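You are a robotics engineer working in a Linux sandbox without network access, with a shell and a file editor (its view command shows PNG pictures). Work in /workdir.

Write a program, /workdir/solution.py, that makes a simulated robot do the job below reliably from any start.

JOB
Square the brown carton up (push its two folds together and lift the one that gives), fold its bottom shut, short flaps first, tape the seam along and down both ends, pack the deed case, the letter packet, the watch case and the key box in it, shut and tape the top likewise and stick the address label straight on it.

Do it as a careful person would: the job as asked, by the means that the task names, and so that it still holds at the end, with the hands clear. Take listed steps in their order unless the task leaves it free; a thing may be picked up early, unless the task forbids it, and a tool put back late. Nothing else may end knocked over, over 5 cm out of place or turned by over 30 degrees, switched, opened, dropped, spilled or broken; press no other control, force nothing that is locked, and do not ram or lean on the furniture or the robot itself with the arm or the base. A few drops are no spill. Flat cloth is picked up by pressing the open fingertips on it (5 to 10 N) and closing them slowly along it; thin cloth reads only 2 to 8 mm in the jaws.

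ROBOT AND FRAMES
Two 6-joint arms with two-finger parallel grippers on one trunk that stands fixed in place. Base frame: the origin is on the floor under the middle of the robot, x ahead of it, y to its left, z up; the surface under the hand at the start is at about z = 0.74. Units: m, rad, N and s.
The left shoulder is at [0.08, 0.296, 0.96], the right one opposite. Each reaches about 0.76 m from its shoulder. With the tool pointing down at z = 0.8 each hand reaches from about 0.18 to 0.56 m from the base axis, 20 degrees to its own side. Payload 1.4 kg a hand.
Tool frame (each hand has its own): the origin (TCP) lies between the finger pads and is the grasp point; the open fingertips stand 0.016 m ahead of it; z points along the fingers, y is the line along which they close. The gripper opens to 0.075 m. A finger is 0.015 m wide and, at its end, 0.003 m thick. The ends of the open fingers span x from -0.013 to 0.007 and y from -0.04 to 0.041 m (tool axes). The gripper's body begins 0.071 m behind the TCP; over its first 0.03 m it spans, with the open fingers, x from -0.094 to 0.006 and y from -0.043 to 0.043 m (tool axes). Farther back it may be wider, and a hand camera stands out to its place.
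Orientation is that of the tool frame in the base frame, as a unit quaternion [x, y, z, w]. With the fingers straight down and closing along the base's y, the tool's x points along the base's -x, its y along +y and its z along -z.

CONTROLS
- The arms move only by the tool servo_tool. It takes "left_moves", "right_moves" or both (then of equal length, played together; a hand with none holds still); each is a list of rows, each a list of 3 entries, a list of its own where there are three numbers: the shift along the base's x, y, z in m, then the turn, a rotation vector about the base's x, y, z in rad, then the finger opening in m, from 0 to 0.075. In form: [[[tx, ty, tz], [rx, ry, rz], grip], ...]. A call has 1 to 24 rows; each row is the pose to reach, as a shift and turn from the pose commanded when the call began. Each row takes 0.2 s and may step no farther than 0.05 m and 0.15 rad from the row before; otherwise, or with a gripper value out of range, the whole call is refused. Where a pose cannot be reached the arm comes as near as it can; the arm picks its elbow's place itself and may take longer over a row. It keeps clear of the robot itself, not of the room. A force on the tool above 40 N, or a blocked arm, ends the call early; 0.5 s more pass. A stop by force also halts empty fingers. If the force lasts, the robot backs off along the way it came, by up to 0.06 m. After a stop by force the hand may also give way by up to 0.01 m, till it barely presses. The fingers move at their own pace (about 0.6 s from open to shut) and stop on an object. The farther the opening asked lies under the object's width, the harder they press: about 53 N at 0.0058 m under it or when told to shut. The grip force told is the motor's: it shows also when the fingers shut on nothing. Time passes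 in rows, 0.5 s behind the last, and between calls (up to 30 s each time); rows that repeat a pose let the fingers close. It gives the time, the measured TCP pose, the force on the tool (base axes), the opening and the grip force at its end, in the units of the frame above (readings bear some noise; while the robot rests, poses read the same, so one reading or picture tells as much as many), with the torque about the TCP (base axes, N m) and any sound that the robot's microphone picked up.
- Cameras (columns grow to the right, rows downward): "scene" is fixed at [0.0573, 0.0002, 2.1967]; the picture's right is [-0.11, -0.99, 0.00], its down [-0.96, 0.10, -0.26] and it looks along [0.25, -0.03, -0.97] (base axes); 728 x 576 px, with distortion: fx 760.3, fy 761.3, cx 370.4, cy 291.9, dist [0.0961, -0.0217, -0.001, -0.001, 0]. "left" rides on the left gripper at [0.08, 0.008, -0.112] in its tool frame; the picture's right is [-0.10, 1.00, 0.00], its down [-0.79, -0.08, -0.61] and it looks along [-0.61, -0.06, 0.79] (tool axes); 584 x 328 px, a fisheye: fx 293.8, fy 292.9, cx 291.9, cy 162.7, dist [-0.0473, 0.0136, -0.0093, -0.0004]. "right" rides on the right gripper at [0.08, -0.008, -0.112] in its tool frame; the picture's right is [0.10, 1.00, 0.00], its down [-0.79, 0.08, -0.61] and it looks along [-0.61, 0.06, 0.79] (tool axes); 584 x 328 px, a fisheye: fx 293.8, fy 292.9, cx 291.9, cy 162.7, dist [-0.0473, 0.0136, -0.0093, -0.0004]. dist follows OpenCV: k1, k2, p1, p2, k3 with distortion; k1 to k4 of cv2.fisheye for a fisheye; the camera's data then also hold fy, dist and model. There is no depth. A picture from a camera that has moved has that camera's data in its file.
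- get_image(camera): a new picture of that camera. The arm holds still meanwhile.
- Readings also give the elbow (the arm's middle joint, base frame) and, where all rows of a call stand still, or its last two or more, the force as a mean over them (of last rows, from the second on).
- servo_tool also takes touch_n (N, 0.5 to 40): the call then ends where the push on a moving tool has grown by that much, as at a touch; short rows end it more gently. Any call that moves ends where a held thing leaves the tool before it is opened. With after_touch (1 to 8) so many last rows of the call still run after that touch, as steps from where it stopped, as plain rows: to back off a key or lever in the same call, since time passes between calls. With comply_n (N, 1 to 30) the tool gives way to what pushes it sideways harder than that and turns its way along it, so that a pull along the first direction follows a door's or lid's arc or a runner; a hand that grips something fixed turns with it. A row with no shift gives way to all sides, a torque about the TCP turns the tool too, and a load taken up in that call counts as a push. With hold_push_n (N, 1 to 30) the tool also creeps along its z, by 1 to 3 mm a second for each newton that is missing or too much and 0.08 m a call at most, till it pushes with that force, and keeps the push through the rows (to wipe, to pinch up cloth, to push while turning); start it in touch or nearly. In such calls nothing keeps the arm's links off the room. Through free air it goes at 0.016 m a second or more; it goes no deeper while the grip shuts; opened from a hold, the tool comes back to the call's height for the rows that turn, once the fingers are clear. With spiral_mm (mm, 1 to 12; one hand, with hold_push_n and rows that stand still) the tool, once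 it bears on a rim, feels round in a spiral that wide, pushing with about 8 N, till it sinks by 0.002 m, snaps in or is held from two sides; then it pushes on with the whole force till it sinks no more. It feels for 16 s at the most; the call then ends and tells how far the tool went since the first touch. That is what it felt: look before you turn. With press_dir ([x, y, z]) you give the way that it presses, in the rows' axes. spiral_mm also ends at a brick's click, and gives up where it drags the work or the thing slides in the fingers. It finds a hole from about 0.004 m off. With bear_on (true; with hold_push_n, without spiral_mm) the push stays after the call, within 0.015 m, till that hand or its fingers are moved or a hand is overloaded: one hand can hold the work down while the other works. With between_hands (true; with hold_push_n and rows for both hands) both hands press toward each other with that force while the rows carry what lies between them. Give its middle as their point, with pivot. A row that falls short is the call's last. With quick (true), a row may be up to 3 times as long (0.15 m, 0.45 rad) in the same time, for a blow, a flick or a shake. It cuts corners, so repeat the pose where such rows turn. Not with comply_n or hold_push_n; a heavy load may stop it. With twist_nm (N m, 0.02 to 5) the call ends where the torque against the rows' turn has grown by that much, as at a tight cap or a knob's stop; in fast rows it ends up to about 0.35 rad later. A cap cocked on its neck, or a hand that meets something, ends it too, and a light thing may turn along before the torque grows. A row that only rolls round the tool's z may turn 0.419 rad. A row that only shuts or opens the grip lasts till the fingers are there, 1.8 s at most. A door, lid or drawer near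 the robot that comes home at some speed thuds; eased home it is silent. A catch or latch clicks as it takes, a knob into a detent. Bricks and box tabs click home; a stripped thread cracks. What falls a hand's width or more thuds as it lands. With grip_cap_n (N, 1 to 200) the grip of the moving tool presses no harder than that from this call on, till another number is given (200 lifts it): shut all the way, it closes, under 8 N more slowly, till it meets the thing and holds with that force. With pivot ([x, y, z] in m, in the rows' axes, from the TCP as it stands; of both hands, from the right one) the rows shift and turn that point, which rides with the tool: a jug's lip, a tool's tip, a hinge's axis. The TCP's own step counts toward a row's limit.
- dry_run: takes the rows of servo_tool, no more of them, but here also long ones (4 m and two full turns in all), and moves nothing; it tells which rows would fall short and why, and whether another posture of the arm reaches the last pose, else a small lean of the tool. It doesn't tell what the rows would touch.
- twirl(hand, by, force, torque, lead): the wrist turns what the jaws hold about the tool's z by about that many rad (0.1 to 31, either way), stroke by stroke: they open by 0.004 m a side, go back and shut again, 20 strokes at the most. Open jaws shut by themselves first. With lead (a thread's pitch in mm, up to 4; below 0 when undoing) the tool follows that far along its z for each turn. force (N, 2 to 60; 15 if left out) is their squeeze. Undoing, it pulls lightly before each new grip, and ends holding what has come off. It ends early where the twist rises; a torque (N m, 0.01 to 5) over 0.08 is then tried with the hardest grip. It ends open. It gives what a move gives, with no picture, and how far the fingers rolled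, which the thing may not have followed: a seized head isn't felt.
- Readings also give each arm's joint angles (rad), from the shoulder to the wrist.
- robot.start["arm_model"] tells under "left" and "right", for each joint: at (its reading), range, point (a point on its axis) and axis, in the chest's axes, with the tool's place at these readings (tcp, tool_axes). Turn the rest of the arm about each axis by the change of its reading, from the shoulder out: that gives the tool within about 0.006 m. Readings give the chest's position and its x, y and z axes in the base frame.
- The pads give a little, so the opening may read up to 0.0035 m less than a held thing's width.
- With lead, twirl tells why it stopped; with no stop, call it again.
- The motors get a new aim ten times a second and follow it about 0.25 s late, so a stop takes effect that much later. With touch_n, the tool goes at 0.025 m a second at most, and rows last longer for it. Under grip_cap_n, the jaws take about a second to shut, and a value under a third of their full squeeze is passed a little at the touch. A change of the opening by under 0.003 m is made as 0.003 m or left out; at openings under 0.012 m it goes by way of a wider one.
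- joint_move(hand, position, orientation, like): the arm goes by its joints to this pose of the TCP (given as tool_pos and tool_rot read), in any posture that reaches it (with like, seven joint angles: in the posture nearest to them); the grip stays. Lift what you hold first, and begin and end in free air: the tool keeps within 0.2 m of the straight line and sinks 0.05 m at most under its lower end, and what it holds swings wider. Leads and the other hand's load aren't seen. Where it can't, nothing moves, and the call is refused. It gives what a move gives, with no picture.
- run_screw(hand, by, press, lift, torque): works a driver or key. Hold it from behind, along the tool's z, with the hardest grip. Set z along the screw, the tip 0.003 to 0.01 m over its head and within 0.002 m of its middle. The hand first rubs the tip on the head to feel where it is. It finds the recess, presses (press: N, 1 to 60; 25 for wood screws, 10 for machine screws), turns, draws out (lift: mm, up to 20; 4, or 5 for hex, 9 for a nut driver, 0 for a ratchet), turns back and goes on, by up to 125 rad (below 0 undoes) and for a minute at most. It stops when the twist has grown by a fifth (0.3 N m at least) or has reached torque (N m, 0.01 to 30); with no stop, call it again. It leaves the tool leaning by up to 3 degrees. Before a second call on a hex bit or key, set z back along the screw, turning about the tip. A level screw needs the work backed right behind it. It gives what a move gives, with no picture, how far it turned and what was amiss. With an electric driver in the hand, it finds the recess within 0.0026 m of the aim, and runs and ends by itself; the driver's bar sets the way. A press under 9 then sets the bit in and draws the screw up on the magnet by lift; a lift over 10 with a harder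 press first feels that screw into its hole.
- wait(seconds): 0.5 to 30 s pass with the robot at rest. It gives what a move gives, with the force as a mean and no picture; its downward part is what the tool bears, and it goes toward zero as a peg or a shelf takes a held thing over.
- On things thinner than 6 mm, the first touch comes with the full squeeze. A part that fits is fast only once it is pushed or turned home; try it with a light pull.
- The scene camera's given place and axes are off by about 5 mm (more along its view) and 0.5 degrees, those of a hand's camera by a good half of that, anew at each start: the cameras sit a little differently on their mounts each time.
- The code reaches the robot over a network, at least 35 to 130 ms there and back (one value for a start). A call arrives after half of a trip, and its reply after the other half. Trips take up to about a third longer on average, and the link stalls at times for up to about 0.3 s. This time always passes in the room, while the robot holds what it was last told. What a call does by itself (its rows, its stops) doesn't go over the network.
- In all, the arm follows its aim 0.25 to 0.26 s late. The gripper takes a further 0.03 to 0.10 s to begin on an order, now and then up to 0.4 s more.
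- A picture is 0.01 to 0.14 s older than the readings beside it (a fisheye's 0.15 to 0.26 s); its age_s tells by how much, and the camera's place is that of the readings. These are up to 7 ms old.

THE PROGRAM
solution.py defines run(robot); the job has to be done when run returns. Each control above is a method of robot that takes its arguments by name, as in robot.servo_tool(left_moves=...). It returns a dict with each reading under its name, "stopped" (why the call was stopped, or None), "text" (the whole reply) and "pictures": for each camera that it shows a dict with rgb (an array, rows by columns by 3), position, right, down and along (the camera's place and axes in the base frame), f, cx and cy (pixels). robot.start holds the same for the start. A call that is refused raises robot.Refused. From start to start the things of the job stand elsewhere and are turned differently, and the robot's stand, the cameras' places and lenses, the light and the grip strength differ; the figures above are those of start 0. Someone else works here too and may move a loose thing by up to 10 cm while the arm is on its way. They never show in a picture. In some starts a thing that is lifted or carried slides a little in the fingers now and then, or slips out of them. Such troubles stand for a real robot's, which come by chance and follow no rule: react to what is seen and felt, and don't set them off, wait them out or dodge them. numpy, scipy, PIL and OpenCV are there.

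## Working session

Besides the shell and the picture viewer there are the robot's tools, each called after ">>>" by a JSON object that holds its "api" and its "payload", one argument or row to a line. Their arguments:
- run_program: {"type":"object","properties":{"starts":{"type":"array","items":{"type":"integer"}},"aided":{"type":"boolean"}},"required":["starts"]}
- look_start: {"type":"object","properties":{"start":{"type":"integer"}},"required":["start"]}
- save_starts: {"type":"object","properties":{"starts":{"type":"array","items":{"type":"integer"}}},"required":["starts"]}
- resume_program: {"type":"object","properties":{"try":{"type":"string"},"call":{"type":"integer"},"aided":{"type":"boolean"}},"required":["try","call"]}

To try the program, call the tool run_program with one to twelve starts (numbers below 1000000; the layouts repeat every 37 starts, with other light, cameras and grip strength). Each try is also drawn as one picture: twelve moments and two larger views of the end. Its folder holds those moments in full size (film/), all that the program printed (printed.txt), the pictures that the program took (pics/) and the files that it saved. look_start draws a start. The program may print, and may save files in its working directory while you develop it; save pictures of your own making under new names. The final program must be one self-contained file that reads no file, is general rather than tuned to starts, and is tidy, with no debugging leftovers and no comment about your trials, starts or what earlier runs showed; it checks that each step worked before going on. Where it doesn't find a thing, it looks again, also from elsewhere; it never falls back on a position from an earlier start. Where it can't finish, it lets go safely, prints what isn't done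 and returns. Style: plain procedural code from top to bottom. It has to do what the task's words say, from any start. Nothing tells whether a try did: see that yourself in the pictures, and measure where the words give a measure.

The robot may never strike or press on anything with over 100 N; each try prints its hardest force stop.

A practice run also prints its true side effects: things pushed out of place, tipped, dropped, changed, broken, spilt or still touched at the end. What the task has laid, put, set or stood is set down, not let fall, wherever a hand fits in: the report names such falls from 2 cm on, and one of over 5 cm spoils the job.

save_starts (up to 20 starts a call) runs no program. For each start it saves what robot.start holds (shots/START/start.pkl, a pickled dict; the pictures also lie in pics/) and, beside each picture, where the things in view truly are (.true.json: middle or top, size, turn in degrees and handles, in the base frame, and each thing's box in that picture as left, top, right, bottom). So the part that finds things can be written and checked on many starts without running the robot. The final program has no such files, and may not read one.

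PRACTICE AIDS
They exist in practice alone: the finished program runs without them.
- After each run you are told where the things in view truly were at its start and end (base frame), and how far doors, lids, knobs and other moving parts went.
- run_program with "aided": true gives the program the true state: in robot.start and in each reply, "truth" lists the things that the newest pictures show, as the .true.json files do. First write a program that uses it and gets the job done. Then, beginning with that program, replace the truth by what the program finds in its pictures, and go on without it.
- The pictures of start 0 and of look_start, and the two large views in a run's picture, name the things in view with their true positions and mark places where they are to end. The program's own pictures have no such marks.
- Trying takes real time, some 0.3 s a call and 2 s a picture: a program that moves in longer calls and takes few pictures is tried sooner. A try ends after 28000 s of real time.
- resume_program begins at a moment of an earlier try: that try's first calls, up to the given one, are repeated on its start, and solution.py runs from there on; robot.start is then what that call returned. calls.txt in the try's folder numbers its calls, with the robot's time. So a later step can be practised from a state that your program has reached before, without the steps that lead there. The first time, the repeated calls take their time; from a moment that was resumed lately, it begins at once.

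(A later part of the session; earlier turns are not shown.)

```bash
cd /workdir; cat dev/src/g_tape.py dev/src/h_goods.py
```

```text
# ---------------------------------------------------------------- the tape gun
# Its axes as it lies on the table: x from the handle to the nose, z up; the origin is under its middle.

ROLLER = np.array([0.142, -0.049, 0.034])
RING = np.array([(0.033 + 0.034 * np.cos(a), 0.009 + 0.034 * np.sin(a), 0.057) for a in np.arange(36) * np.pi / 18])
GUN_BALLS = np.array([(x, -0.017, 0.029, 0.019) for x in (-0.14, -0.11, -0.08)]
                     + [(0.033 + 0.03 * np.cos(a), 0.007 + 0.03 * np.sin(a), 0.031, 0.03) for a in np.arange(6) * 1.047]
                     + [(0.095, -0.03, 0.031, 0.028), (0.128, -0.036, 0.031, 0.028)])


def gun_grip(flipped, slant, along):
    """The tool's pose on the handle, in the gun's axes."""
    return np.array([along, -0.017, 0.029]), rot([0, -slant, 0]) @ yawed(np.pi * flipped) @ DOWN


TAPING_GRIP = (1, 0.2, -0.038)
CARRYING_GRIPS = [gun_grip(0, slant, 0.035 * slant - 0.065) for slant in (0.4, 0.2, 0)]


def on_gun(place, axes, grip, push=(0, 0, 0)):
    return place + axes @ grip[0], axes @ grip[1], np.asarray(push, float)


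def at_gun(spot, grip, above=0.0):
    return on_gun(placed(above * Z, spot), yawed(spot[2]), grip)


def carry_gun(grip):
    """Tells the right arm what it holds."""
    def seen(points):
        return (points - grip[0]) @ grip[1]

    STATE["gun's grip"] = grip
    ARM["right"].update({"weight": [(seen(np.array([0.022, 0.004, 0.032])), -4.5 * Z)], "point": seen(ROLLER),
                         "held balls": np.column_stack([seen(GUN_BALLS[:, :3]), GUN_BALLS[:, 3]])})


def gun_poses(spot, grip):
    """From where the hand's camera sees the lying gun, down to the grip."""
    pose = at_gun(spot, grip)
    return [shifted(pose, 0.12 * Z + 0.035 * (pose[1] + yawed(spot[2])) @ X), shifted(pose, 0.07 * Z), pose]


def take_gun(grip):
    """Picks the gun up."""
    set_opening(["right"], 0.06)
    travel({"right": gun_poses(spot_of("gun"), grip)[0]})
    expect("right", "gun")
    poses = gun_poses(spot_of("gun"), grip)
    move({"right": poses[1:]}, 0.02)
    set_opening(["right"], 0)
    if abs(opening_of("right") - 0.021) > 0.005:
        raise Trouble("the gun's handle is not between the fingers")
    STATE["gun's last spot"] = THINGS.pop("gun")["spot"]
    STATE.setdefault("gun's home", STATE["gun's last spot"])
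    carry_gun(grip)
    move({"right": [shifted(poses[2], 0.1 * Z)]}, 0.02)


def put_gun(spot):
    grip = STATE["gun's grip"]
    travel({"right": at_gun(spot, grip, 0.1)})
    move({"right": [at_gun(spot, grip, 0.012)]}, 0.02)
    move({"right": [at_gun(spot, grip)]}, 0.004)
    carry_nothing("right")
    play({"right": [at_gun(spot, grip)]})
    set_opening(["right"], 0.06)
    move({"right": [at_gun(spot, grip, 0.1)]})
    note_gun(spot)


def grip_as_seen():
    """How the gun truly lies in the grip for taping, by the dark ring on its roll."""
    pause()
    _, slant, along = TAPING_GRIP
    view, tool = look("right"), true_pose("right")

    def model(numbers):
        place, axes = gun_grip(1, *numbers[:2])
        return [(camera_pose(view), tool[0] + (RING + numbers[2] * Y - place) @ axes @ tool[1].T)]

    red, _, light = cv2.split(view["colour"])
    ring = (cv2.morphologyEx(light, cv2.MORPH_BLACKHAT, np.ones((7, 7))) > 0.45) & (cv2.blur(red, (9, 9)) > 0.4)
    rays = view["rays"][ring & near(view, view["rays"], model([slant, along, 0])[0][1].mean(0), 0.055)]
    if len(rays) < 200:
        raise Trouble("the gun's roll does not show in the hand")
    numbers, misses, _ = fit_outlines([(view, rays)], model, [slant, along, 0], [0.2, 0.02, 0.005], (30, 16, 8, 4, 2))
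    STATE["fit"] = numbers, (abs(misses[0]) < 2.5).mean(), len(rays)
    if (abs(misses[0]) < 2.5).mean() < 0.5 or abs(numbers[0] - slant) > 0.15:
        raise Trouble("the gun lies askew in the hand")
    return gun_grip(1, *numbers[:2])


def rolling(rim, grip, along, above, lean, push=(0, 0, 0), across=0.0):
    """The tool pose that has the roller's middle at a place over the seam, the handle leaning to the left."""
    axes = rim[1] @ rot([-lean, 0, 0]) @ np.column_stack([-Z, -Y, -X])
    return on_gun(rim[0] + rim[1] @ [across, along, above] - axes @ ROLLER, axes, grip, rim[1] @ push)


def strip_poses(top, grip):
    """The gun's poses for a strip: up the right end wall, over the edge, to the seam's middle and to its end."""
    places = [(-0.17, -0.045, 0, 0 * Y), (-0.135, -0.052, 0, 0 * Y), (-0.135, -0.052, 0, 3 * Y), (-0.135, -0.052, 0, 7 * Y),
              (-0.135, -0.012, 0, 7 * Y), (-0.135, -0.006, 0, 3 * Y), (-0.137, 0.004, 0, 0 * Y), (-0.135, 0.024, 0.1, 0 * Z),
              (-0.108, 0.024, 0.1, 0 * Z), (-0.108, 0.012, 0.1, -2 * Z), (-0.108, 0.012, 0.1, Y - 9 * Z),
              (0.025, 0.012, 0.1, Y - 9 * Z), (0.11, 0.012, 0.1, Y - 9 * Z), (0.11, 0.03, 0.1, 0 * Z), (0.0, 0.06, 0, 0 * Z)]
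    return [rolling(top, grip, *place) for place in places]


def lay_strip(top, grip):
    """Lays a strip up the right end wall and along the seam, the left hand holding the flaps down till the tape does."""
    def roll(poses):
        down = np.minimum(STATE["holding push"], -18 * Z)
        move({"right": poses, "left": [astride_seam(top, 0.1, down - pose[2] @ top[1] * Y) for pose in poses]}, 0.006)

    poses = strip_poses(top, grip)
    STATE["tape heard"] = False
    roll(poses[:4])
    lag = lag_of("right")
    if abs(lag) > 0.025:
        roll(poses[1::-1])
        raise Trouble("the roller has not met the end wall")
    poses = [shifted(pose, -lag * top[1] @ Y, pose[2]) for pose in poses]
    roll(poses[3:12])
    if not STATE["tape heard"]:
        move({"right": poses[-1:]}, 0.015)
        raise Trouble("no tape came off the roll")
    move({"left": [astride_seam(top, 0.1, 0 * Z, 0.015), astride_seam(top, 0.15, 0 * Z, 0.04)]}, 0.015)
    STATE["seam held"] = False
    park(["left"])
    move({"right": poses[12:13]}, 0.006)
    move({"right": poses[13:]}, 0.015)


def gun_room(spot, grip, ignore=("gun",)):
    return room("right", gun_poses(spot, grip), 0.06, ignore)


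def lay_gun_down():
    """Puts the gun back where it was taken from, if it is in the hand."""
    if ARM["right"]["weight"]:
        put_gun(STATE["gun's last spot"])


def move_gun(end, free=HANDS):
    for _ in range(3):
        lay_gun_down()
        locate("gun", free)
        if apart(spot_of("gun"), end) < 0.025:
            return
        take_gun(max(CARRYING_GRIPS, key=lambda grip: min(0.025, gun_room(spot_of("gun"), grip), gun_room(end, grip))))
        put_gun(end)
    raise Trouble("the gun does not lie where it was put")


def hold_seam(height):
    locate_carton(tube(height))
    top = top_of(height)
    set_opening(["left"], 0.05)
    travel({"left": astride_seam(top, 0.15, 0 * Z, 0.04)})
    expect_carton()
    move({"left": [astride_seam(top, 0.1, 0 * Z, 0.01), astride_seam(top, 0.1, -10 * Z)]}, 0.01)
    STATE["seam held"] = True


def tape_once(height):
    """Lays one strip, puts the gun down and looks whether the strip is on the seam and on the end wall."""
    if STATE["seam held"]:
        play({"left": [astride_seam(top_of(height), 0.1, STATE["holding push"])]})
    lay_gun_down()
    if not STATE["seam held"]:
        hold_seam(height)
    locate_carton(tube(height), free=["right"])
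    top, grip = top_of(height), gun_grip(*TAPING_GRIP)
    locate("gun", ["right"])
    if gun_room(spot_of("gun"), grip) < 0.005:
        move_gun(STATE["gun's stand"], ["right"])
    take_gun(grip)
    travel({"right": shifted(strip_poses(top, grip)[0], -0.015 * Y)})
    grip = grip_as_seen()
    carry_gun(grip)
    lay_strip(top, grip)
    put_gun(STATE["gun's last spot"])
    locate_carton(tube(height))
    if not tape_on_end(0, height - 0.025) or share_of(look("scene"), "tape", *top_of(height), (0.008, 0.09)) < 0.6:
        raise Trouble("the tape does not lie as it should")


def tape_seam(height):
    """A strip begins low on one end wall and runs along the seam; the carton is turned about for a second one."""
    STATE["seam held"] = True
    persist(tape_once, height, free=["right"])
    persist(turn_to, STATE["work spot"] + np.pi * Z, height)
    persist(tape_once, height, free=["right"])


# ---------------------------------------------------------------- handling the goods
# A grip is (turned about, tilt along the thing, shift along it, twist, lean across it).
# The thing turns and leans to suit the jaws as they shut.

# Where the goods go: how far from the seam, how far to the left at least (the right short flap swings deep
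# into the carton), and how high over the table.
BERTHS = {"deed case": (0.036, 0.029, 0.008), "letter packet": (-0.03, -0.006, 0.008),
          "watch case": (-0.03, -0.001, 0.032), "key box": (0.036, -0.001, 0.044)}


def on_good(name, spot, grip, above=0.0):
    """The tool's pose on one of the goods."""
    turn, tilt, shift, twist, lean = grip
    point = placed((size_of(name)[2] - 0.017 + 0.012 * abs(lean) + above) * Z, spot) + yawed(spot[2] + turn) @ X * shift
    return tip_pose(point, yawed(spot[2] + turn + twist) @ rot(lean * X) @ rot(-tilt * Y) @ DOWN)


def plain(grip, lean=0.0):
    return (*grip[:3], 0.0, lean)


def opening_for(name, grip):
    return min(OPEN, size_of(name)[1] + 0.02 + 0.03 * abs(grip[3]) + 0.02 * abs(grip[4]))


def balls_of(name, spot):
    """Centres and radii of balls that fill a loose thing at a spot."""
    if name == "gun":
        return placed(GUN_BALLS[:, :3], spot), GUN_BALLS[:, 3]
    length, width, height = size_of(name)
    thin = min(width, height)
    points = [(x * (length - thin), y * (width - thin), thin / 2) for x in np.linspace(-0.5, 0.5, 4) for y in (-0.5, 0.5)]
    return placed(np.array(points), spot), np.full(8, thin / 2)


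def carry_good(hand, name, grip):
    """Tells the arm what it holds."""
    pose, (centres, radii) = on_good(name, np.zeros(3), plain(grip)), balls_of(name, np.zeros(3))
    ARM[hand]["held balls"] = np.column_stack([(centres - pose[0]) @ pose[1], radii])
    ARM[hand]["good"] = name, THINGS.pop(name)["spot"], grip


def packing_poses(hand, name, carton, grip):
    """From beside the open carton over its flaps and down to a good's place in it."""
    s, turn, (across, _, floor) = SIDE[hand], wrap(carton[2], np.pi), BERTHS[name]

    def at(x, y, above, lean):
        place = placed(np.array([x, y + s * (grip[2] - 0.022), 0]), [*carton[:2], turn])
        return on_good(name, [*place[:2], turn - s * np.pi / 2 - grip[0]], plain(grip, s * lean), above)

    lean, beside = 0.12 * np.sign(across), s * (0.2 + size_of(name)[0] / 2)
    return [at(0, beside + s * 0.04, 0.1, 0), at(0, beside, 0.205, 0.3), at(0, -0.006, 0.205, 0.3), at(across / 3, -0.006, 0.13, 0.1),
            at(across, -0.003, floor + 0.04, lean), at(across, 0, floor + 0.003, lean)]


def picking_poses(name, spot, grip):
    """From where the hand's camera sees one of the goods whole, down to the grip."""
    place, axes, _ = pose = on_good(name, spot, grip)
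    return [shifted(pose, axes @ [0.03, 0, -0.08] + 0.025 * Z), shifted(pose, 0.03 * (Z - axes @ Z)), pose]


def take_good(hand, name, grip):
    park([other_hand(hand)])
    set_opening([hand], OPEN)
    travel({hand: picking_poses(name, spot_of(name), grip)[0]})
    expect(hand, name)
    poses, width = picking_poses(name, spot_of(name), grip), size_of(name)[1]
    move({hand: poses[1:2]}, 0.02, jaws={hand: opening_for(name, grip)})
    move({hand: poses[2:]}, 0.015)
    set_opening([hand], 0, grip_cap_n=20)
    if abs(opening_of(hand) - width) > 0.005:
        raise Trouble("the %s is not between the fingers" % name)
    carry_good(hand, name, grip)
    move({hand: poses[1:2]}, 0.02)


def put_good(hand, name, poses, play_in_jaws=0.01):
    """Takes one of the goods down through some poses, lets go and comes back up."""
    move({hand: poses[:-1]}, 0.015)
    move({hand: poses[-1:]}, 0.008)
    set_opening([hand], min(OPEN, size_of(name)[1] + play_in_jaws), grip_cap_n=200)
    carry_nothing(hand)
    move({hand: poses[::-1]}, 0.015)


def put_on_table(hand, name, spot, grip):
    poses = [shifted(pose, 0.001 * Z) for pose in picking_poses(name, spot, grip)[1:]]
    travel({hand: poses[0]}, 0.7)
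    put_good(hand, name, poses, 0.012 + 0.05 * abs(grip[4]))
    note(name, spot, standing(size_of(name)))


def lay_goods_down():
    """Puts goods that are in the hands back where they were taken from."""
    for hand in HANDS:
        if ARM[hand]["good"]:
            put_on_table(hand, *ARM[hand]["good"])


def picking_room(name, spot, hand, grip):
    """How well a grip suits: the room that it leaves, less something for being askew."""
    free = room(hand, picking_poses(name, spot, grip), opening_for(name, grip), [name])
    return min(0.02, free) - np.abs(grip) @ [0, 0.003, 0.02, 0.015, 0.012]


def packing_choice(name, spot, skews=(0, 0.2, -0.2)):
    """The room, the hand and the grip of the best way from a spot into the carton."""
    choices = [(hand, (turn, 0.2, s * max(0, BERTHS[name][1] + 0.022 * s), twist, lean))
               for hand, s in SIDE.items() for turn, twist, lean in itertools.product((0, np.pi), skews, skews)]
    return max((picking_room(name, spot, *choice), *choice) for choice in choices)


def clearance(name, spot, boxes):
    return min(box_gap(*balls_of(name, spot), box) for box in boxes)


def boxes_but(*names):
    return [box for name, thing in THINGS.items() if name not in names for box in thing["boxes"]]


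def free_spots(name):
    """Spots, nearest first, where one of the goods would be out of the way and in reach for packing."""
    start, boxes = spot_of(name), boxes_but(name) + STATE["kept free"]
    spots = np.array(list(itertools.product(np.arange(0.24, 0.58, 0.025), np.arange(-0.75, 0.76, 0.025),
                                            start[2] + np.arange(-4, 5) * np.pi / 8)))
    for spot in sorted(spots[within_table(spots) > 0.04], key=lambda spot: apart(spot, start)):
        if (within_table(balls_of(name, spot)[0]).min() > 0.015 and clearance(name, spot, boxes) > 0.03
                and packing_choice(name, spot, [0])[0] > 0.016):
            yield spot


def lies_flat(name):
    return size_of(name)[2] == GOODS[name][0][2]


def nudge(name):
    """Pushes one of the goods round by its far end, to point more toward the nearer arm. Tells whether there was a way."""
    spot, (length, width, _) = spot_of(name), size_of(name)
    hand, pivot = HANDS[int(spot[1] < 0)], -0.25 * length * X
    off = wrap(spot[2] - heading_of(hand, spot), np.pi)
    spot[2], s = heading_of(hand, spot) + off, np.sign(off)
    for share, tilt, roll in itertools.product((0.9, 0.65, 0.4), (0.2, 0.45, 0.7, 0.85, 1.0, 1.1), (0, 1.3, -1.3)):
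        tips = [pivot + yawed(-s * angle) @ [0.75 * length - 0.01, s * (width / 2 + 0.004), 0.013]
                for angle in np.linspace(-0.025 / length, share * abs(off), 6)]
        way = [tip_pose(placed(tip, spot), yawed(spot[2] - off) @ rot(-tilt * Y) @ DOWN @ yawed(roll)) for tip in tips]
        way = [shifted(way[0], 0.04 * Z), *way, shifted(way[-1], -0.05 * way[-1][1] @ Z)]
        if share * abs(off) > 0.25 and room(hand, way, 0, [name]) > 0.008:
            park([other_hand(hand)])
            set_opening([hand], 0)
            travel({hand: way[0]})
            move({hand: way}, 0.008)
            return True
    return False


def best_grips(name):
    """The best ways (room, hand, grip) to take one of the goods where it is."""
    shift = 0.5 * size_of(name)[0] - 0.02
    grips = itertools.product((0, np.pi), (-0.25, 0, 0.2, 0.45, 0.7, 0.85, 1.0), (0, shift, -shift),
                              (0, 0.2, -0.2, 0.4, -0.4), (0, 0.25, -0.25))
    choices = sorted((picking_room(name, spot_of(name), hand, grip), hand, grip) for grip in grips for hand in HANDS)[::-1]
    return [choice for choice in choices[:20] if choice[0] > choices[0][0] - 0.004]


def put_aside(name, least_room=0.005):
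    """Carries one of the goods to a free spot and leaves it lying flat there. Tells whether there was a way."""
    lay_goods_down()
    for nudges in range(3):
        locate(name)
        choices = best_grips(name)
        if choices[0][0] > 0.007 or nudges == 2 or not nudge(name):
            break
    for end in free_spots(name) if choices[0][0] > least_room else []:
        for (_, hand, grip), lean in itertools.product(choices, [0] if lies_flat(name) else [0.8, -0.8]):
            if picking_room(name, end, hand, plain(grip, lean)) > 0.008 - 0.01 * abs(lean):
                take_good(hand, name, grip)
                put_on_table(hand, name, end, plain(grip, lean))
                STATE["size", name] = GOODS[name][0]
                return True
    return False


def in_carton(name):
    """Whether one of the goods shows through the carton's opening."""
    return share_of(look("scene"), GOODS[name][1], *top_of(ONE_END_SHUT), (0.075, 0.115)) > 0.004


def pack_one(name):
    lay_goods_down()
    if name not in THINGS:
        park()
        if in_carton(name):
            return
    locate(name)
    if (packing_choice(name, spot_of(name))[0] < 0.005 or not lies_flat(name)) and put_aside(name, -0.012):
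        locate(name)
    locate_carton(tube(ONE_END_SHUT))
    freedom, hand, grip = packing_choice(name, spot_of(name))
    if freedom < -0.005 or not lies_flat(name):
        raise Trouble("the %s cannot be taken as it lies" % name)
    take_good(hand, name, grip)
    poses = packing_poses(hand, name, spot_of("carton"), grip)
    travel({hand: poses[0]}, 0.7)
    expect_carton()
    move({hand: poses[1:3]})
    put_good(hand, name, poses[2:])


def pack():
    for name in BERTHS:
        persist(pack_one, name, tries=6)
```

```bash
cd /workdir; cat dev/src/i_label.py dev/src/j_run.py; cat dev/dv.py; cat dev/w.sh dev/lg.sh dev/pl.sh dev/plans.py
```

```text
# ---------------------------------------------------------------- the label

def on_label(spot, height, grip, back=0.0, dip=0.0):
    """The tool's pose round the label's free end; grip is (swung to the side, tilted down, side of the camera)."""
    swing, tilt, side = grip
    axes = yawed(spot[2] + swing) @ rot([0, tilt + dip, 0]) @ axes_from(X, side * Y)
    point = placed(np.array([0.016 - LABEL[0] / 2, -0.022 * np.sin(swing), height]), spot)
    return tip_pose(point - back * axes[:, 2], axes)


def label_spot(carton):
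    """Where the label belongs: lengthwise on the far long flap."""
    turn = wrap(carton[2], np.pi)
    return np.array([*placed(0.036 * X, [*carton[:2], turn])[:2], turn - np.pi / 2])


def label_poses(grip, carton):
    """The left hand's poses at the feeder and over the carton."""
    feeder, height = spot_of("feeder"), FEEDER[2] + 0.004
    taking = [on_label(feeder, height + up, grip, back, dip)
              for up, back, dip in ((0, 0.05, 0), (0, 0, 0), (0.008, 0, 0), (0.03, 0, -0.1), (0.06, 0, -0.2), (0.12, 0, -0.25))]
    laying = [on_label(label_spot(carton), BOTH_ENDS_SHUT + up, grip, 0, -0.05) for up in (0.08, 0.008, 0.013)]
    return taking, laying


def pressing(along, force=0.0, above=0.0):
    """The right fingertips side by side on the label."""
    middle, axes = top_of(BOTH_ENDS_SHUT)
    return tip_pose(middle + axes @ [0.036, along, above + 0.002], axes @ axes_from(0.6 * Y - 0.8 * Z, -Y), -force * Z)


def label_choice():
    """The left hand's grip on the label, and the carton's spot, that leave most room."""
    def score(choice):
        taking, laying = label_poses(*choice)
        return min(0.02, room("left", taking + laying, 0.03, ["feeder", "carton"])) - 0.005 * choice[1][2]

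    grips = [(swing, tilt, side) for tilt in (0.4, 0.5) for swing in (0, 0.4, -0.4) for side in (-1, 1)]
    return max(itertools.product(grips, [STATE["work spot"] + turn * Z for turn in (0, 0.7)]), key=score)


def label_in_hand():
    pause()
    view, tool = look("left"), true_pose("left")
    return mask_of(view, "white")[near(view, view["rays"], tool[0] + tool[1] @ [0, 0, 0.05], 0.03)].mean() > 0.03


def take_label(grip):
    locate("feeder")
    eyes = [placed(np.array([back, 0, 0.22]), spot_of("feeder")) for back in (-0.17, -0.22, -0.27, -0.12)]
    set_opening(["left"], OPEN)
    if look_from("left", eyes, placed(FEEDER * Z - 0.02 * X, spot_of("feeder"))):
        expect("left", "feeder")
    taking, laying = label_poses(grip, spot_of("carton"))
    set_opening(["left"], 0.03)
    travel({"left": taking[0]})
    move({"left": taking[1:2]}, 0.01)
    set_opening(["left"], 0)
    move({"left": taking[2:]}, 0.005)
    travel({"left": laying[0]}, 0.6)
    if not label_in_hand():
        raise Trouble("the label is not between the fingers")


def stick_label():
    grip, stand = label_choice()
    persist(turn_to, stand + round(spot_of("carton")[2] / np.pi) * np.pi * Z, BOTH_ENDS_SHUT)
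    persist(take_label, grip)
    locate_carton(tube(BOTH_ENDS_SHUT), free=["right"])
    _, laying = label_poses(grip, spot_of("carton"))
    set_opening(["right"], 0.045)
    travel({"right": pressing(-0.1, 0, 0.06)})
    move({"left": laying[:2]}, 0.005)
    move({"right": [pressing(-0.03, 0, 0.01)]}, 0.015)
    move({"right": [pressing(-0.03), pressing(-0.03, 6)]}, 0.004)
    move({"left": laying[2:]}, 0.002, jaws={"left": 0.01})
    back = -unit(laying[2][1] @ Z * [1, 1, 0])
    move({"left": [shifted(laying[2], 0.03 * back)]}, 0.004)
    move({"left": [shifted(laying[2], 0.06 * back + 0.06 * Z)]})
    park(["left"])
    move({"right": [pressing(along, force, above) for along in (-0.03, -0.01, 0.01, 0.03, 0.048, -0.048)
                    for force, above in ((0, 0.006), (0, 0), (6, 0), (12, 0), (12, 0), (0, 0), (0, 0.006))]}, 0.01)
    move({"right": [pressing(-0.1, 0, 0.08)]})
    park()
    locate_carton(tube(BOTH_ENDS_SHUT))
    middle, axes = top_of(BOTH_ENDS_SHUT)
    if share_of(look("scene"), "white", middle + 0.036 * axes @ X, axes, (0.025, 0.04)) < 0.6:
        raise Trouble("the label does not lie on the carton")


# ---------------------------------------------------------------- the job

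def area(spot, x, y):
    """A low box on the table, between two x and two y about a spot."""
    return box_round(np.array([x, y, (0, 0.06)]).T, spot)


def plan_work():
    """Chooses where the carton is opened and where it is to stand, and the room that is kept free for that."""
    start, edge = spot_of("carton"), STATE["table edges"][0, 0]
    STATE["turning x"] = min([0.455] + [0.25 + box_gap(np.array([[0.4, 0, TABLE]]), 0, thing["boxes"][0])
                                        for name, thing in THINGS.items() if name == "poster"])
    for y in np.arange(np.clip(start[1], 0, 0.1), -0.11, -0.01):
        flat = np.array([np.clip(start[0], 0.42, STATE["turning x"] - 0.005), y, 0])
        balls = arm_balls("left", folds_held(flat, 0, np.pi / 2)["left"], 0), (placed(FLAT, flat), 0.02)
        if min(box_gap(*some, box) for some in balls for box in THINGS["feeder"]["boxes"]) > 0.025:
            break
    for x, y in ((0.405, 0), (0.395, -0.015), (0.385, -0.03)):
        work = np.array([np.clip(edge + 0.09, x, 0.43 + y), y, 0])
        if min(box_gap(placed(tube(0.1), work), 0, box) for box in THINGS["feeder"]["boxes"]) > 0.04:
            break
    kept = [box_round(FLAT, spot) for spot in np.linspace(start, flat, 4)[1:]]
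    kept += [area(flat, (-0.12, 0.1), (-0.39, 0.17)), area(work, (-0.14, 0.19), (-0.2, 0.2))]
    STATE.update({"opening spot": flat, "work spot": work, "kept free": kept})


def plan_gun_stand():
    """Chooses where the gun is to lie, turned so that it can be taken in the grip for taping."""
    grip = max(CARRYING_GRIPS, key=lambda grip: min(0.025, gun_room(spot_of("gun"), grip)))
    loose = ["gun", "carton", *GOODS]

    def score(spot):
        free = min(within_table(placed(ROLL.mean(0), spot)) - 0.025, within_table(placed(ROLLER, spot)) + 0.01,
                   clearance("gun", spot, STATE["kept free"] + boxes_but("gun", *GOODS)) + 0.01)
        if free < 0:
            return free - 1
        free = min(0.022, free, gun_room(spot, grip, loose), gun_room(spot, gun_grip(*TAPING_GRIP), loose))
        inside = min(0.15, within_table(placed(ROLL.mean(0), spot)))
        return free + 0.15 * inside - 0.008 * any(in_guns_way(name, spot) for name in GOODS)

    turns = np.r_[0.4:1.9:0.15, -2.4:-1.3:0.15]
    spots = itertools.product(np.arange(0.25, 0.56, 0.025), np.arange(-0.36, -0.7, -0.025), turns)
    STATE["gun's stand"] = max(np.array(list(spots)), key=score)
    STATE["kept free"] += gun_areas(STATE["gun's stand"])


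def gun_areas(spot):
    """The room that the lying gun and the hand on it need."""
    return [area(spot, (-0.02, 0.155), (-0.065, 0.065)), area(spot, (-0.155, 0), (-0.06, 0.03))]


def in_guns_way(name, spot):
    return clearance(name, spot_of(name), gun_areas(spot)) < 0.012


def make_room():
    """Moves the gun, and those goods that are in the way or would be behind the carton, to the sides."""
    plan_work()
    plan_gun_stand()
    waiting = [name for name in GOODS if clearance(name, spot_of(name), STATE["kept free"]) < 0.012
               or spot_of(name)[0] > 0.4 + 0.6 * abs(spot_of(name)[1])]
    for name in waiting * 2:
        if name in waiting and persist(put_aside, name):
            waiting.remove(name)
    persist(move_gun, STATE["gun's stand"])


def return_gun():
    """Puts the gun back where it lay at first; the carton is slid aside if it stands in the way."""
    home, start, body = STATE["gun's home"], spot_of("carton"), tube(BOTH_ENDS_SHUT)
    centres, radii = balls_of("gun", home)

    def score(spot):
        feeder = min(box_gap(placed(body * [1, t, 0.3], spot), 0, box) for t in (0.5, 1) for box in THINGS["feeder"]["boxes"])
        return min(0.03, box_gap(centres, radii, box_round(body, spot)) - 0.025, feeder) - 0.02 * apart(spot, start)

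    spots = [start] + [np.array([x, y, start[2]]) for x in (STATE["work spot"][0], max(0.36, STATE["table edges"][0, 0] + 0.09))
                       for y in np.arange(start[1], 0.24, 0.02)]
    persist(turn_to, max(spots, key=score), BOTH_ENDS_SHUT)
    park()
    persist(move_gun, home)
    park()


def look_round():
    persist(survey)
    persist(calibrate, tries=3)
    persist(survey)


def give_up():
    """Sets down what the hands hold and takes them out of the way, as far as that can be done."""
    for step in (lambda: withdraw(HANDS), lay_goods_down, lay_gun_down, park):
        try:
            step()
        except (Trouble, STATE["robot"].Refused) as trouble:
            print("While letting go: %s." % trouble)


def run(robot):
    begin(robot)
    steps = [("find the things", look_round),
             ("make room", make_room),
             ("square the carton up", square_up),
             ("fold the bottom shut", lambda: shut(ONE_END_SHUT)),
             ("tape the bottom", lambda: tape_seam(ONE_END_SHUT)),
             ("turn the carton over", turn_over),
             ("pack the goods", pack),
             ("fold the top shut", shut_top),
             ("tape the top", lambda: tape_seam(BOTH_ENDS_SHUT)),
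             ("stick the label on", stick_label),
             ("put the tape gun back", return_gun)]
    for done, (_, step) in enumerate(steps):
        try:
            step()
        except (Trouble, robot.Refused) as trouble:
            give_up()
            print("Stopped because %s. Not done: %s." % (trouble, ", ".join(name for name, _ in steps[done:])))
            return
    print("The carton is packed, taped and labelled.")
"""dev harness: builds the program from src/, adds logging, checkpoints and truth"""
import glob,os,pickle,sys,types,copy
import numpy as np
np.set_printoptions(precision=3,suppress=True,linewidth=170)
def source(): return ''.join(open(f).read() for f in sorted(glob.glob('/workdir/dev/src/*.py')))
J=types.ModuleType('job'); open('/tmp/job.py','w').write(source()); exec(compile(source(),'/tmp/job.py','exec'),J.__dict__)
STOPLEN=[110]; TR={}; LOG=[]; VIEWS=[]
def fake(): return type(getattr(J.STATE['robot'],'robot',J.STATE['robot'])).__name__=='Fake'
class Spy:
    def __init__(s,r): s.robot=r; s.start=r.start; s.Refused=r.Refused
    def servo_tool(s,**k):
        r=s.robot.servo_tool(**k)
        if r['stopped']: print('   STOP t%.0f'%r['time_s'],r['stopped'][11:].split('(the read')[0].split(';')[0].replace('the force on the tool passed its limit at',''),where()[-36:],*['%s %s F%s<-%s'%(h[0]+'*'*(h+'_moves' in k),((r[h+'_tool_pos']-J.ARM[h]['sent'][0])*1000).round(),r[h+'_force'],J.STATE['reply'][h+'_force']) for h in J.HANDS])
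        for l in r['text'].split('\n'):
            if 'heard: rip' in l: continue
            if 'stops so far' not in l and not l.startswith(('time_s','left_','right_','chest','left joints','right joints','stopped')): print('   NOTE t%.0f'%r['time_s'],l[:170])
        return r
    def wait(s,**k): return s.robot.wait(**k)
    def joint_move(s,**k): return s.robot.joint_move(**k)
    def get_image(s,camera):
        r=s.robot.get_image(camera=camera)
        for t in r.get('truth') or []: TR[t['name']]=t
        s.last=r; return r
_play=J.play
def play(paths,jaws=(),**k):
    worst={}
    for h,P in paths.items():
        o=J.other_hand(h)
        for i,p in enumerate(P):
            op=paths[o][min(i,len(paths[o])-1)] if o in paths else J.ARM[o]['aim']
            names=['table','plate']+[n for n,t in J.THINGS.items() for b in t['boxes']]+['arm','ik']
            g=np.r_[J.gaps(h,p,J.arm_balls(o,op,J.ARM[o]['opening'])),min(J.reach_margin(h,p),.01)]; g[0]+=.006; g[-2]+=.005
            for n,d in zip(names,g):
                if n not in QUIET and d<worst.get((h[0],n),(-.002,))[0]: worst[h[0],n]=(round(float(d),3),i,len(P))
    if worst: print('   WARN',worst,where())
    if not fake() and any(n=='plate' and v[0]<-.012 or n=='ik' and v[0]<-.1 for (h,n),v in worst.items()): raise RuntimeError('plate or ik')
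    _play(paths,jaws,**k); return True
QUIET={'carton'}
J.play=play
_look=J.look
def look(c):
    v=_look(c); VIEWS.append(v); v['rgb']=J.STATE['robot'].last['pictures'][c]['rgb']; v['lens']={k:x for k,x in J.STATE['robot'].last['pictures'][c].items() if k!='rgb'}
    v['truth']=J.STATE['robot'].last.get('truth'); v['arm']=copy.deepcopy(J.ARM); v['t']=J.STATE['reply']['time_s']; return v
J.look=look
def start(robot,name=None):
    spy=Spy(robot)
    if 'left_tool_pos' not in spy.start: spy.start=robot.wait(seconds=.5)
    J.begin(spy)
    if name:
        a,b,c,t=pickle.load(open('/workdir/dev/ck/%s.pkl'%name,'rb')); J.STATE.update(a); [J.ARM[h].update(b[h]) for h in b]; J.THINGS.update(c); TR.update(t)
        if fake(): robot.cmd={h:J.ARM[h]['sent'] for h in J.HANDS}; J.STATE['reply']=robot.out()
def state(): return {k:v for k,v in J.STATE.items() if k not in('robot','reply') and k[0]!='rays'}
def mark(name):
    if fake(): return
    J.pause()
    pickle.dump((state(),J.ARM,J.THINGS,TR),open('/workdir/dev/ck/%s.pkl'%name,'wb'))
    open('/workdir/dev/ck/%s.txt'%name,'w').write('%s %.1f'%(os.getcwd(),J.STATE['reply']['time_s']))
def finish():
    if fake(): return
    pickle.dump(([{k:x for k,x in v.items() if k not in('rays','colour')} for v in VIEWS],LOG,state(),J.ARM,J.THINGS),open('views.pkl','wb'))
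def st(h,tag=''):
    if fake(): return
    p,R=J.true_pose(h); a=J.ARM[h]['aim']; r=J.STATE['reply']
    print(tag,h[0],'t%.0f'%r['time_s'],p,'err',((p-a[0])*1000).round(1),np.degrees(J.rotvec(R@a[1].T)).round(1),'F',r[h+'_force'],'w',r[h+'_gripper_width'])
def carton(tag='',cam='scene'):
    J.look(cam); out=[]
    for t in J.STATE['robot'].last.get('truth') or []:
        n=t['name']
        if n=='brown carton': out.append('C %s yaw %s tilt %s'%(t['centre'],t['yaw'],t['tilt']))
        elif n=='brown carton inside': out.append('I %s'%t['top'])
        elif n.startswith('brown carton') and 'now' in t and abs(t['now'])>=1 and 'back wall' not in n: out.append(''.join(w[:2] for w in n.split()[2:4])+' %.0f'%t['now'])
    print(tag,'' if fake() else ' | '.join(sorted(out)))
def load(run):
    """offline: views of a run, with the program's state as at its end"""
    d=sorted(glob.glob('/workdir/runs/*'),key=os.path.getmtime)[-1] if run=='last' else glob.glob('/workdir/runs/%s*'%run)[0]
    V,L,a,b,c=pickle.load(open(d+'/views.pkl','rb'))
    for k in [k for k in J.STATE if k[0]=='rays']: del J.STATE[k]
    J.STATE.update(a); J.ARM.update(b); J.THINGS.clear(); J.THINGS.update(c)
    for v in V:
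        if v['camera']!='scene': J.STATE['reply']={v['camera']+'_joint angles':np.insert(v['joints'],2,0)}
        v.update(J.view_of(v['camera'],dict(v['lens'],rgb=v['rgb'])))
    return V,L
def pixels(v,P):
    import cam
    c=dict(v['lens']); p,R=J.camera_pose(v); c['position']=p; c['right'],c['down'],c['along']=R.T; c['dist']=np.array(c['dist']); c['rgb']=v['rgb']
    return c if P is None else cam.project(c,P)
def from_truth(s):
    from layouts import truth
    T=dict(TR) if s is None else {**truth(s),**TR}
    for n,(size,_) in J.GOODS.items():
      if n in T: J.note(n,[*T[n]['centre'][:2],np.radians(T[n]['yaw'])],J.standing(size))
    t=T['address label']; a=np.radians(t['yaw']+90); J.note('feeder',[t['centre'][0]+.026*np.cos(a),t['centre'][1]+.026*np.sin(a),a],J.standing(J.FEEDER))
    if 'red tape gun' not in T: return
    t=T['red tape gun']; J.note('gun',[*t['centre'][:2],np.radians(t['yaw'])],J.standing([.11,.11,.06])+[.033,.007,0],J.standing([.13,.022,.045])+[-.088,-.017,0],J.standing([.07,.05,.06])+[.12,-.037,0])
X,Y,Z=np.eye(3); rad=np.radians; deg=np.degrees

def walls(t=''):
    J.look('scene'); r=J.STATE['reply']
    if fake(): return
    new={x['name'][13:]:x for x in J.STATE['robot'].last.get('truth') or [] if x['name'].startswith('brown carton ')}
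    a=[180-x['now'] if n=='back wall' else x['now'] for n,x in new.items() if n.endswith('wall') and 'now' in x]
    print(t,'t%.0f'%r['time_s'],r['left_force'],r['right_force'],'a',a[:1],*['%s%s'%(h[0],new[h+' wall']['centre']) for h in ('left','right','back') if h+' wall' in new][:2],
      *['%s%s %.0f'%(h[0],e[0],new['%s %s flap'%(h,e)]['now']) for e in('bottom','top') for h in('left','right','front','back') if abs(new.get('%s %s flap'%(h,e),{'now':0})['now'])>=1])
    return a[0] if a else None

def true_rim(look=True):
    if look: J.look('scene')
    l,r=(np.array(TR['brown carton %s wall'%h]['centre']) for h in J.HANDS); d=l-r
    yaw=np.arctan2(-d[0],d[1]); c=(l+r)/2+[0,0,.051]-np.array(GAUGE)
    J.note('carton',[c[0],c[1],yaw],J.standing([.17,.26,c[2]-.74+.08]))
    return c,J.yawed(yaw)
GAUGE=[.007,.004,0]

def gun_spot():
    t=TR['red tape gun']; return np.array([t['centre'][0]-GAUGE[0],t['centre'][1]-GAUGE[1],rad(t['yaw'])])
def gun(tag='',cams=('scene',)):
    for c in cams:
        J.look(c)
        if fake(): return
        for t in J.STATE['robot'].last.get('truth') or []:
            if 'tape' in t['name'] or 'gun' in t['name']: print(tag,c,{k:v for k,v in t.items() if k not in('box',)})
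def P(*a,**k): assert J.play(*a,**k)
def M(*a,**k): J.move(*a,**k)
R,L='right','left'

def roller(tag,rim):
    if fake(): return
    p,A=J.true_pose(R); r=(p+A@J.ARM[R]['point']-rim[0])@rim[1]; a=J.ARM[R]['aim']; w=(a[0]+a[1]@J.ARM[R]['point']-rim[0])@rim[1]; rp=J.STATE['reply']
    print(tag,'t%.0f'%rp['time_s'],'roller',(r*1000).round(0),'err',((r-w)*1000).round(1),'rot',deg(J.rotvec(A@a[1].T)).round(1),'F',rp['right_force'],rp['right_ft_torque'])

_loc=J.find_carton
def find_carton(*a,**k):
    if fake(): return np.pi/2
    r=_loc(*a,**k); T={t['name']:t for t in J.STATE['robot'].last.get('truth') or []}; i=T.get('brown carton inside'); f=J.STATE.get('fit')
    print('  carton t%.0f'%J.STATE['reply']['time_s'],r and round(deg(r)),J.THINGS['carton']['spot'],f and '%.2f'%f[0],f and f[1]*1000,'true',i and (i['top'],i['yaw']),
      *['%s%s %.0f'%(h[0],e[0],T['brown carton %s %s flap'%(h,e)]['now']) for e in('bottom','top') for h in('left','right','front','back') if abs(T.get('brown carton %s %s flap'%(h,e),{'now':0})['now'])>=1])
    return r
J.find_carton=find_carton
def pick_gun(g,s=None):
    J.carry_nothing(R); s=J.STATE['gun spot'] if s is None else s; J.ARM[R]['opening']=.06; J.THINGS.pop('gun',None)
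    J.travel({R:J.at_gun(s,g,.1)}); M({R:[J.at_gun(s,g)]},.02); J.set_opening([R],0); J.carry_gun(g); M({R:[J.at_gun(s,g,.15)]},.02); J.STATE['gun spot']=s
def drop_gun(g):
    s=J.STATE['gun spot']; J.travel({R:J.at_gun(s,g,.1)}); M({R:[J.at_gun(s,g,.01)]},.02); M({R:[J.at_gun(s,g,0)]},.004); J.carry_nothing(R); P({R:[J.ARM[R]['aim']]}); J.set_opening([R],.06); M({R:[J.at_gun(s,g,.12)]})
    J.note('gun',s,J.standing([.11,.11,.06])+[.033,.007,0],J.standing([.13,.022,.045])+[-.088,-.017,0],J.standing([.07,.05,.06])+[.12,-.037,0])

def where():
    import traceback
    return ' '.join('%s:%d'%(f.name,f.lineno) for f in traceback.extract_stack() if f.filename.endswith(('job.py','solution.py')) and f.name not in('move','play','persist','<lambda>'))[-60:]

_find=J.find
def find(name,views):
    if fake(): return True
    r=_find(name,views); t={t['name']:t for t in J.STATE['robot'].last.get('truth') or []}.get({'gun':'red tape gun','feeder':'address label'}.get(name,name))
    s=J.THINGS[name]['spot'] if r else None
    print('  find',name,views[0]['camera'],s,'%.2f'%J.STATE['fit'] if r else '','err',r and t and (((s[:2]-t['centre'][:2])*1000).round(),round(deg(J.wrap(s[2]-rad(t['yaw']),np.pi/2)))))
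    return r
J.find=find
_op=J.opening_of
def opening_of(h):
    if not fake(): return _op(h)
    f=sys._getframe(1)
    return f.f_locals.get('width',.021 if 'gun' in f.f_code.co_name else .003) if J.ARM.get(h) and J.ARM[h]['opening']==0 else _op(h)
J.opening_of=opening_of
def label(tag,cams=('right',)):
    for c in cams:
        J.look(c)
    if not fake(): print(tag,J.STATE['reply']['left_force'],J.STATE['reply']['left_gripper_width'],[{k:v for k,v in t.items() if k not in('box','name','size')} for t in J.STATE['robot'].last.get('truth') or [] if 'address' in t['name']])

STEPS=[('look_round',J.look_round),('make_room',J.make_room),('square_up',J.square_up),('bottom',lambda:J.shut(J.ONE_END_SHUT)),('tape1',lambda:J.tape_seam(J.ONE_END_SHUT)),
 ('turn_over',J.turn_over),('pack',J.pack),('top',J.shut_top),('tape2',lambda:J.tape_seam(J.BOTH_ENDS_SHUT)),('label',J.stick_label),('return_gun',J.return_gun)]
def wrapper(name):
    def deco(f):
        old=getattr(J,name); setattr(J,name,lambda *a,**k:f(old,*a,**k))
    return deco
def now(): return 't%.0f'%J.STATE['reply']['time_s']
@wrapper('look')
def _(old,c): return {'camera':c} if fake() and J.THINGS else old(c)
@wrapper('find_lying_carton')
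def _(old,v):
    if fake() and 'rays' not in v:
        if J.STATE.pop('dragged',0): J.note('carton',J.STATE['opening spot'],J.FLAT)
        return .035
    r=old(v); t=TR.get('brown carton')
    if not fake(): print('  lying',now(),r,J.spot_of('carton'),'true',t and (t['centre'],t['yaw']))
    return r
@wrapper('drag')
def _(old,ways):
    J.STATE['dragged']=len(ways)==2
    if len(ways)==1: print('  drag',*ways,[w[0][0] for w in ways.values()])
    old(ways)
@wrapper('share_of')
def _(old,v,colour,*a):
    if fake(): return 1
    r=old(v,colour,*a); print('  share',v['camera'],colour,'%.2f'%r); return r
@wrapper('grip_as_seen')
def _(old):
    if fake(): return J.gun_grip(*J.TAPING_GRIP)
    try: return old()
    finally: print('  grip',J.STATE['fit'])
@wrapper('put_aside')
def _(old,n,*k):
    a=J.spot_of(n) if n in J.THINGS else None; r=old(n,*k); fake() and r or print('  aside',n,a,r and J.spot_of(n)); return r
@wrapper('persist')
def _(old,step,*a,**k):
    def loud(*a):
        try: return step(*a)
        except J.Trouble as e:
            import traceback
            print('  !!',now(),step.__name__,str(e)[:150],' '.join('%s:%d'%(f.name,f.lineno) for f in traceback.extract_tb(e.__traceback__) if f.filename.endswith('job.py') and f.name not in('move','play'))); raise
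    return old(loud,*a,**dict(k,tries=1) if fake() else k)
@wrapper('label_in_hand')
def _(old): return fake() or old()
def quiet(fn,thing):
    @wrapper(fn)
    def _(old,*a):
        n=thing(*a); QUIET.add(n)
        try: return old(*a)
        finally: QUIET.discard(n)
quiet('take_good',lambda h,n,g:n); quiet('take_gun',lambda g:'gun'); quiet('take_label',lambda g:'feeder')

TRACE=[]
@wrapper('play')
def _(old,paths,*a,**k):
    try: return old(paths,*a,**k)
    finally:
        if TRACE and not fake():
            w=where().split()[-2:]
            for c in TRACE[1:]: J.look(c)
            walls('   > '+' '.join(w)+' '+' '.join('%s%s w%.3f'%(h[0],((J.true_pose(h)[0]-J.ARM[h]['aim'][0])*1000).round().astype(int),_op(h)) for h in paths))
def session(robot,ck,body):
    """runs body with the log in a file; prints the troubles only"""
    import contextlib,io,traceback
    start(robot,ck); tag=os.path.basename(os.getcwd()).replace('start',''); J.STATE['tag']=tag; buf=open('log.txt','w') if not fake() else sys.stdout
    with contextlib.redirect_stdout(buf):
        try: body(); print('# END',now())
        except Exception as e: print('FAILED',now(),repr(e)[:200],' '.join('%s:%d'%(f.name,f.lineno) for f in traceback.extract_tb(e.__traceback__)[1:] if f.name not in('_','loud','persist','<lambda>'))); carton('end')
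        finally: finish()
    if fake(): return
    buf.close(); print(''.join([l[:160].rstrip()+'\n' for l in open('log.txt') if l.startswith(('  !!','FAILED','# END'))][-6:]))
def steps(first,last):
    names=[n for n,_ in STEPS]
    for name,step in STEPS[names.index(first):names.index(last)+1]:
        print('#',name,now()); step(); mark('%s_%s'%(J.STATE['tag'],name))
@wrapper('feel_table')
def _(old,poses):
    if fake(): return
    QUIET.add('table'); t=TRACE[:]; TRACE.clear(); old(poses); TRACE.extend(t); QUIET.discard('table'); print('  felt',*['%s %.1f'%(h[0],J.ARM[h]['felt']*1000) for h in poses])
@wrapper('mount_by_fingers')
def _(old,v):
    r=old(v); print('  mount',(r*1000).round(1)); return r
@wrapper('push_flap')
def _(old,h,*a):
    r=old(h,*a); fake() or print("  flap",h,"%.1f N"%r); return r
@wrapper('lag_of')
def _(old,h):
    if fake(): return 0
    if J.ARM[h]['weight']: print('  wall lag %.1f'%(old(h)*1000),J.STATE['reply']['right_force'],J.STATE['reply']['left_force'])
    return old(h)
@wrapper('take_good')
def _(old,h,n,g):
    print('  take',n,h[0],J.spot_of(n),np.array(g),'room %.3f'%J.picking_room(n,J.spot_of(n),h,g),'' if J.lies_flat(n) else J.size_of(n)) if not fake() or J.picking_room(n,J.spot_of(n),h,g)<.008 else 0
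    return old(h,n,g)
@wrapper('nudge')
def _(old,n):
    a=J.spot_of(n); QUIET.add(n); r=old(n); QUIET.discard(n); print('  nudge',n,a,r)
    if r and fake():
        h=J.heading_of(J.HANDS[int(a[1]<0)],a); J.note(n,a+[.012*np.cos(h),.012*np.sin(h),-.5*J.wrap(a[2]-h,np.pi)],J.THINGS[n]['body'])
    return r
#!/bin/bash
# w.sh FIRST LAST [CK] [extra python]
ck=None; [ -n "$3" ] && ck="'$3'"
cat > /workdir/solution.py <<E
import sys; sys.path.insert(0,'/workdir/dev')
from dv import *
def body():
    ${4:-pass}
    steps('$1','$2')
def run(robot): session(robot,$ck,body)
E
[ -n "$3" ] && python /workdir/dev/ck.py $3
exit 0
#!/bin/bash
# lg.sh RUN [from-pattern] : a run's log, shortened
for f in /workdir/runs/$1*/log.txt; do echo "== $(basename $(dirname $f))"; sed -n "/${2:-.}/,\$p" $f | sed 's/fold_short_flaps/fsf/g;s/fold_long_flaps/flf/g;s/shut:[0-9]* //;s/, / /g;s/  */ /g;s/ 0\./ ./g;s/\[0\./[./g;s/-0\./-./g' | cut -c1-${3:-200}; done
#!/bin/bash
cd /workdir; (python dev/plans.py "list($1)[::2]" $2 > /tmp/p1.txt 2>&1 &  python dev/plans.py "list($1)[1::2]" $2 > /tmp/p2.txt 2>&1; wait)
cat /tmp/p1.txt /tmp/p2.txt | grep -v '^   flat\|^   t \|TROUBLE' | sed 's/, / /g;s/  */ /g;s/ 0\./ ./g;s/\[0\./[./g;s/-0\./-./g' | cut -c1-150 | awk '/^==/{s=$2;next}{print s":"$0}'
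"""runs the whole job on the kinematic stand-in for some layouts"""
import sys,time; sys.path.insert(0,'/workdir/dev')
from world import *
import dv
ims=[]; last=sys.argv[2] if len(sys.argv)>2 else 'return_gun'
for s in eval(sys.argv[1]):
    J.STATE.clear(); load_world(s); t0=time.time(); before=dict(J.THINGS); print('==',s)
    try:
        for name,step in dv.STEPS[1:]:
            step()
            if name=='make_room':
                im=draw(s,{'k':{'boxes':J.STATE['kept free']}},fill=False); draw(s,before,im,False); ims.append(draw(s,None,im))
                print('   flat',J.STATE['opening spot'],'work',J.STATE['work spot'],'gun',J.STATE["gun's stand"],'%.3f'%J.gun_room(J.STATE["gun's stand"],J.gun_grip(*J.TAPING_GRIP)))
            if name==last: break
    except J.Trouble as e: print('   TROUBLE',name,e)
    print('   t %.0f cpu %.0f'%(J.STATE['reply']['time_s'],time.time()-t0))
sheet(ims,4)
```

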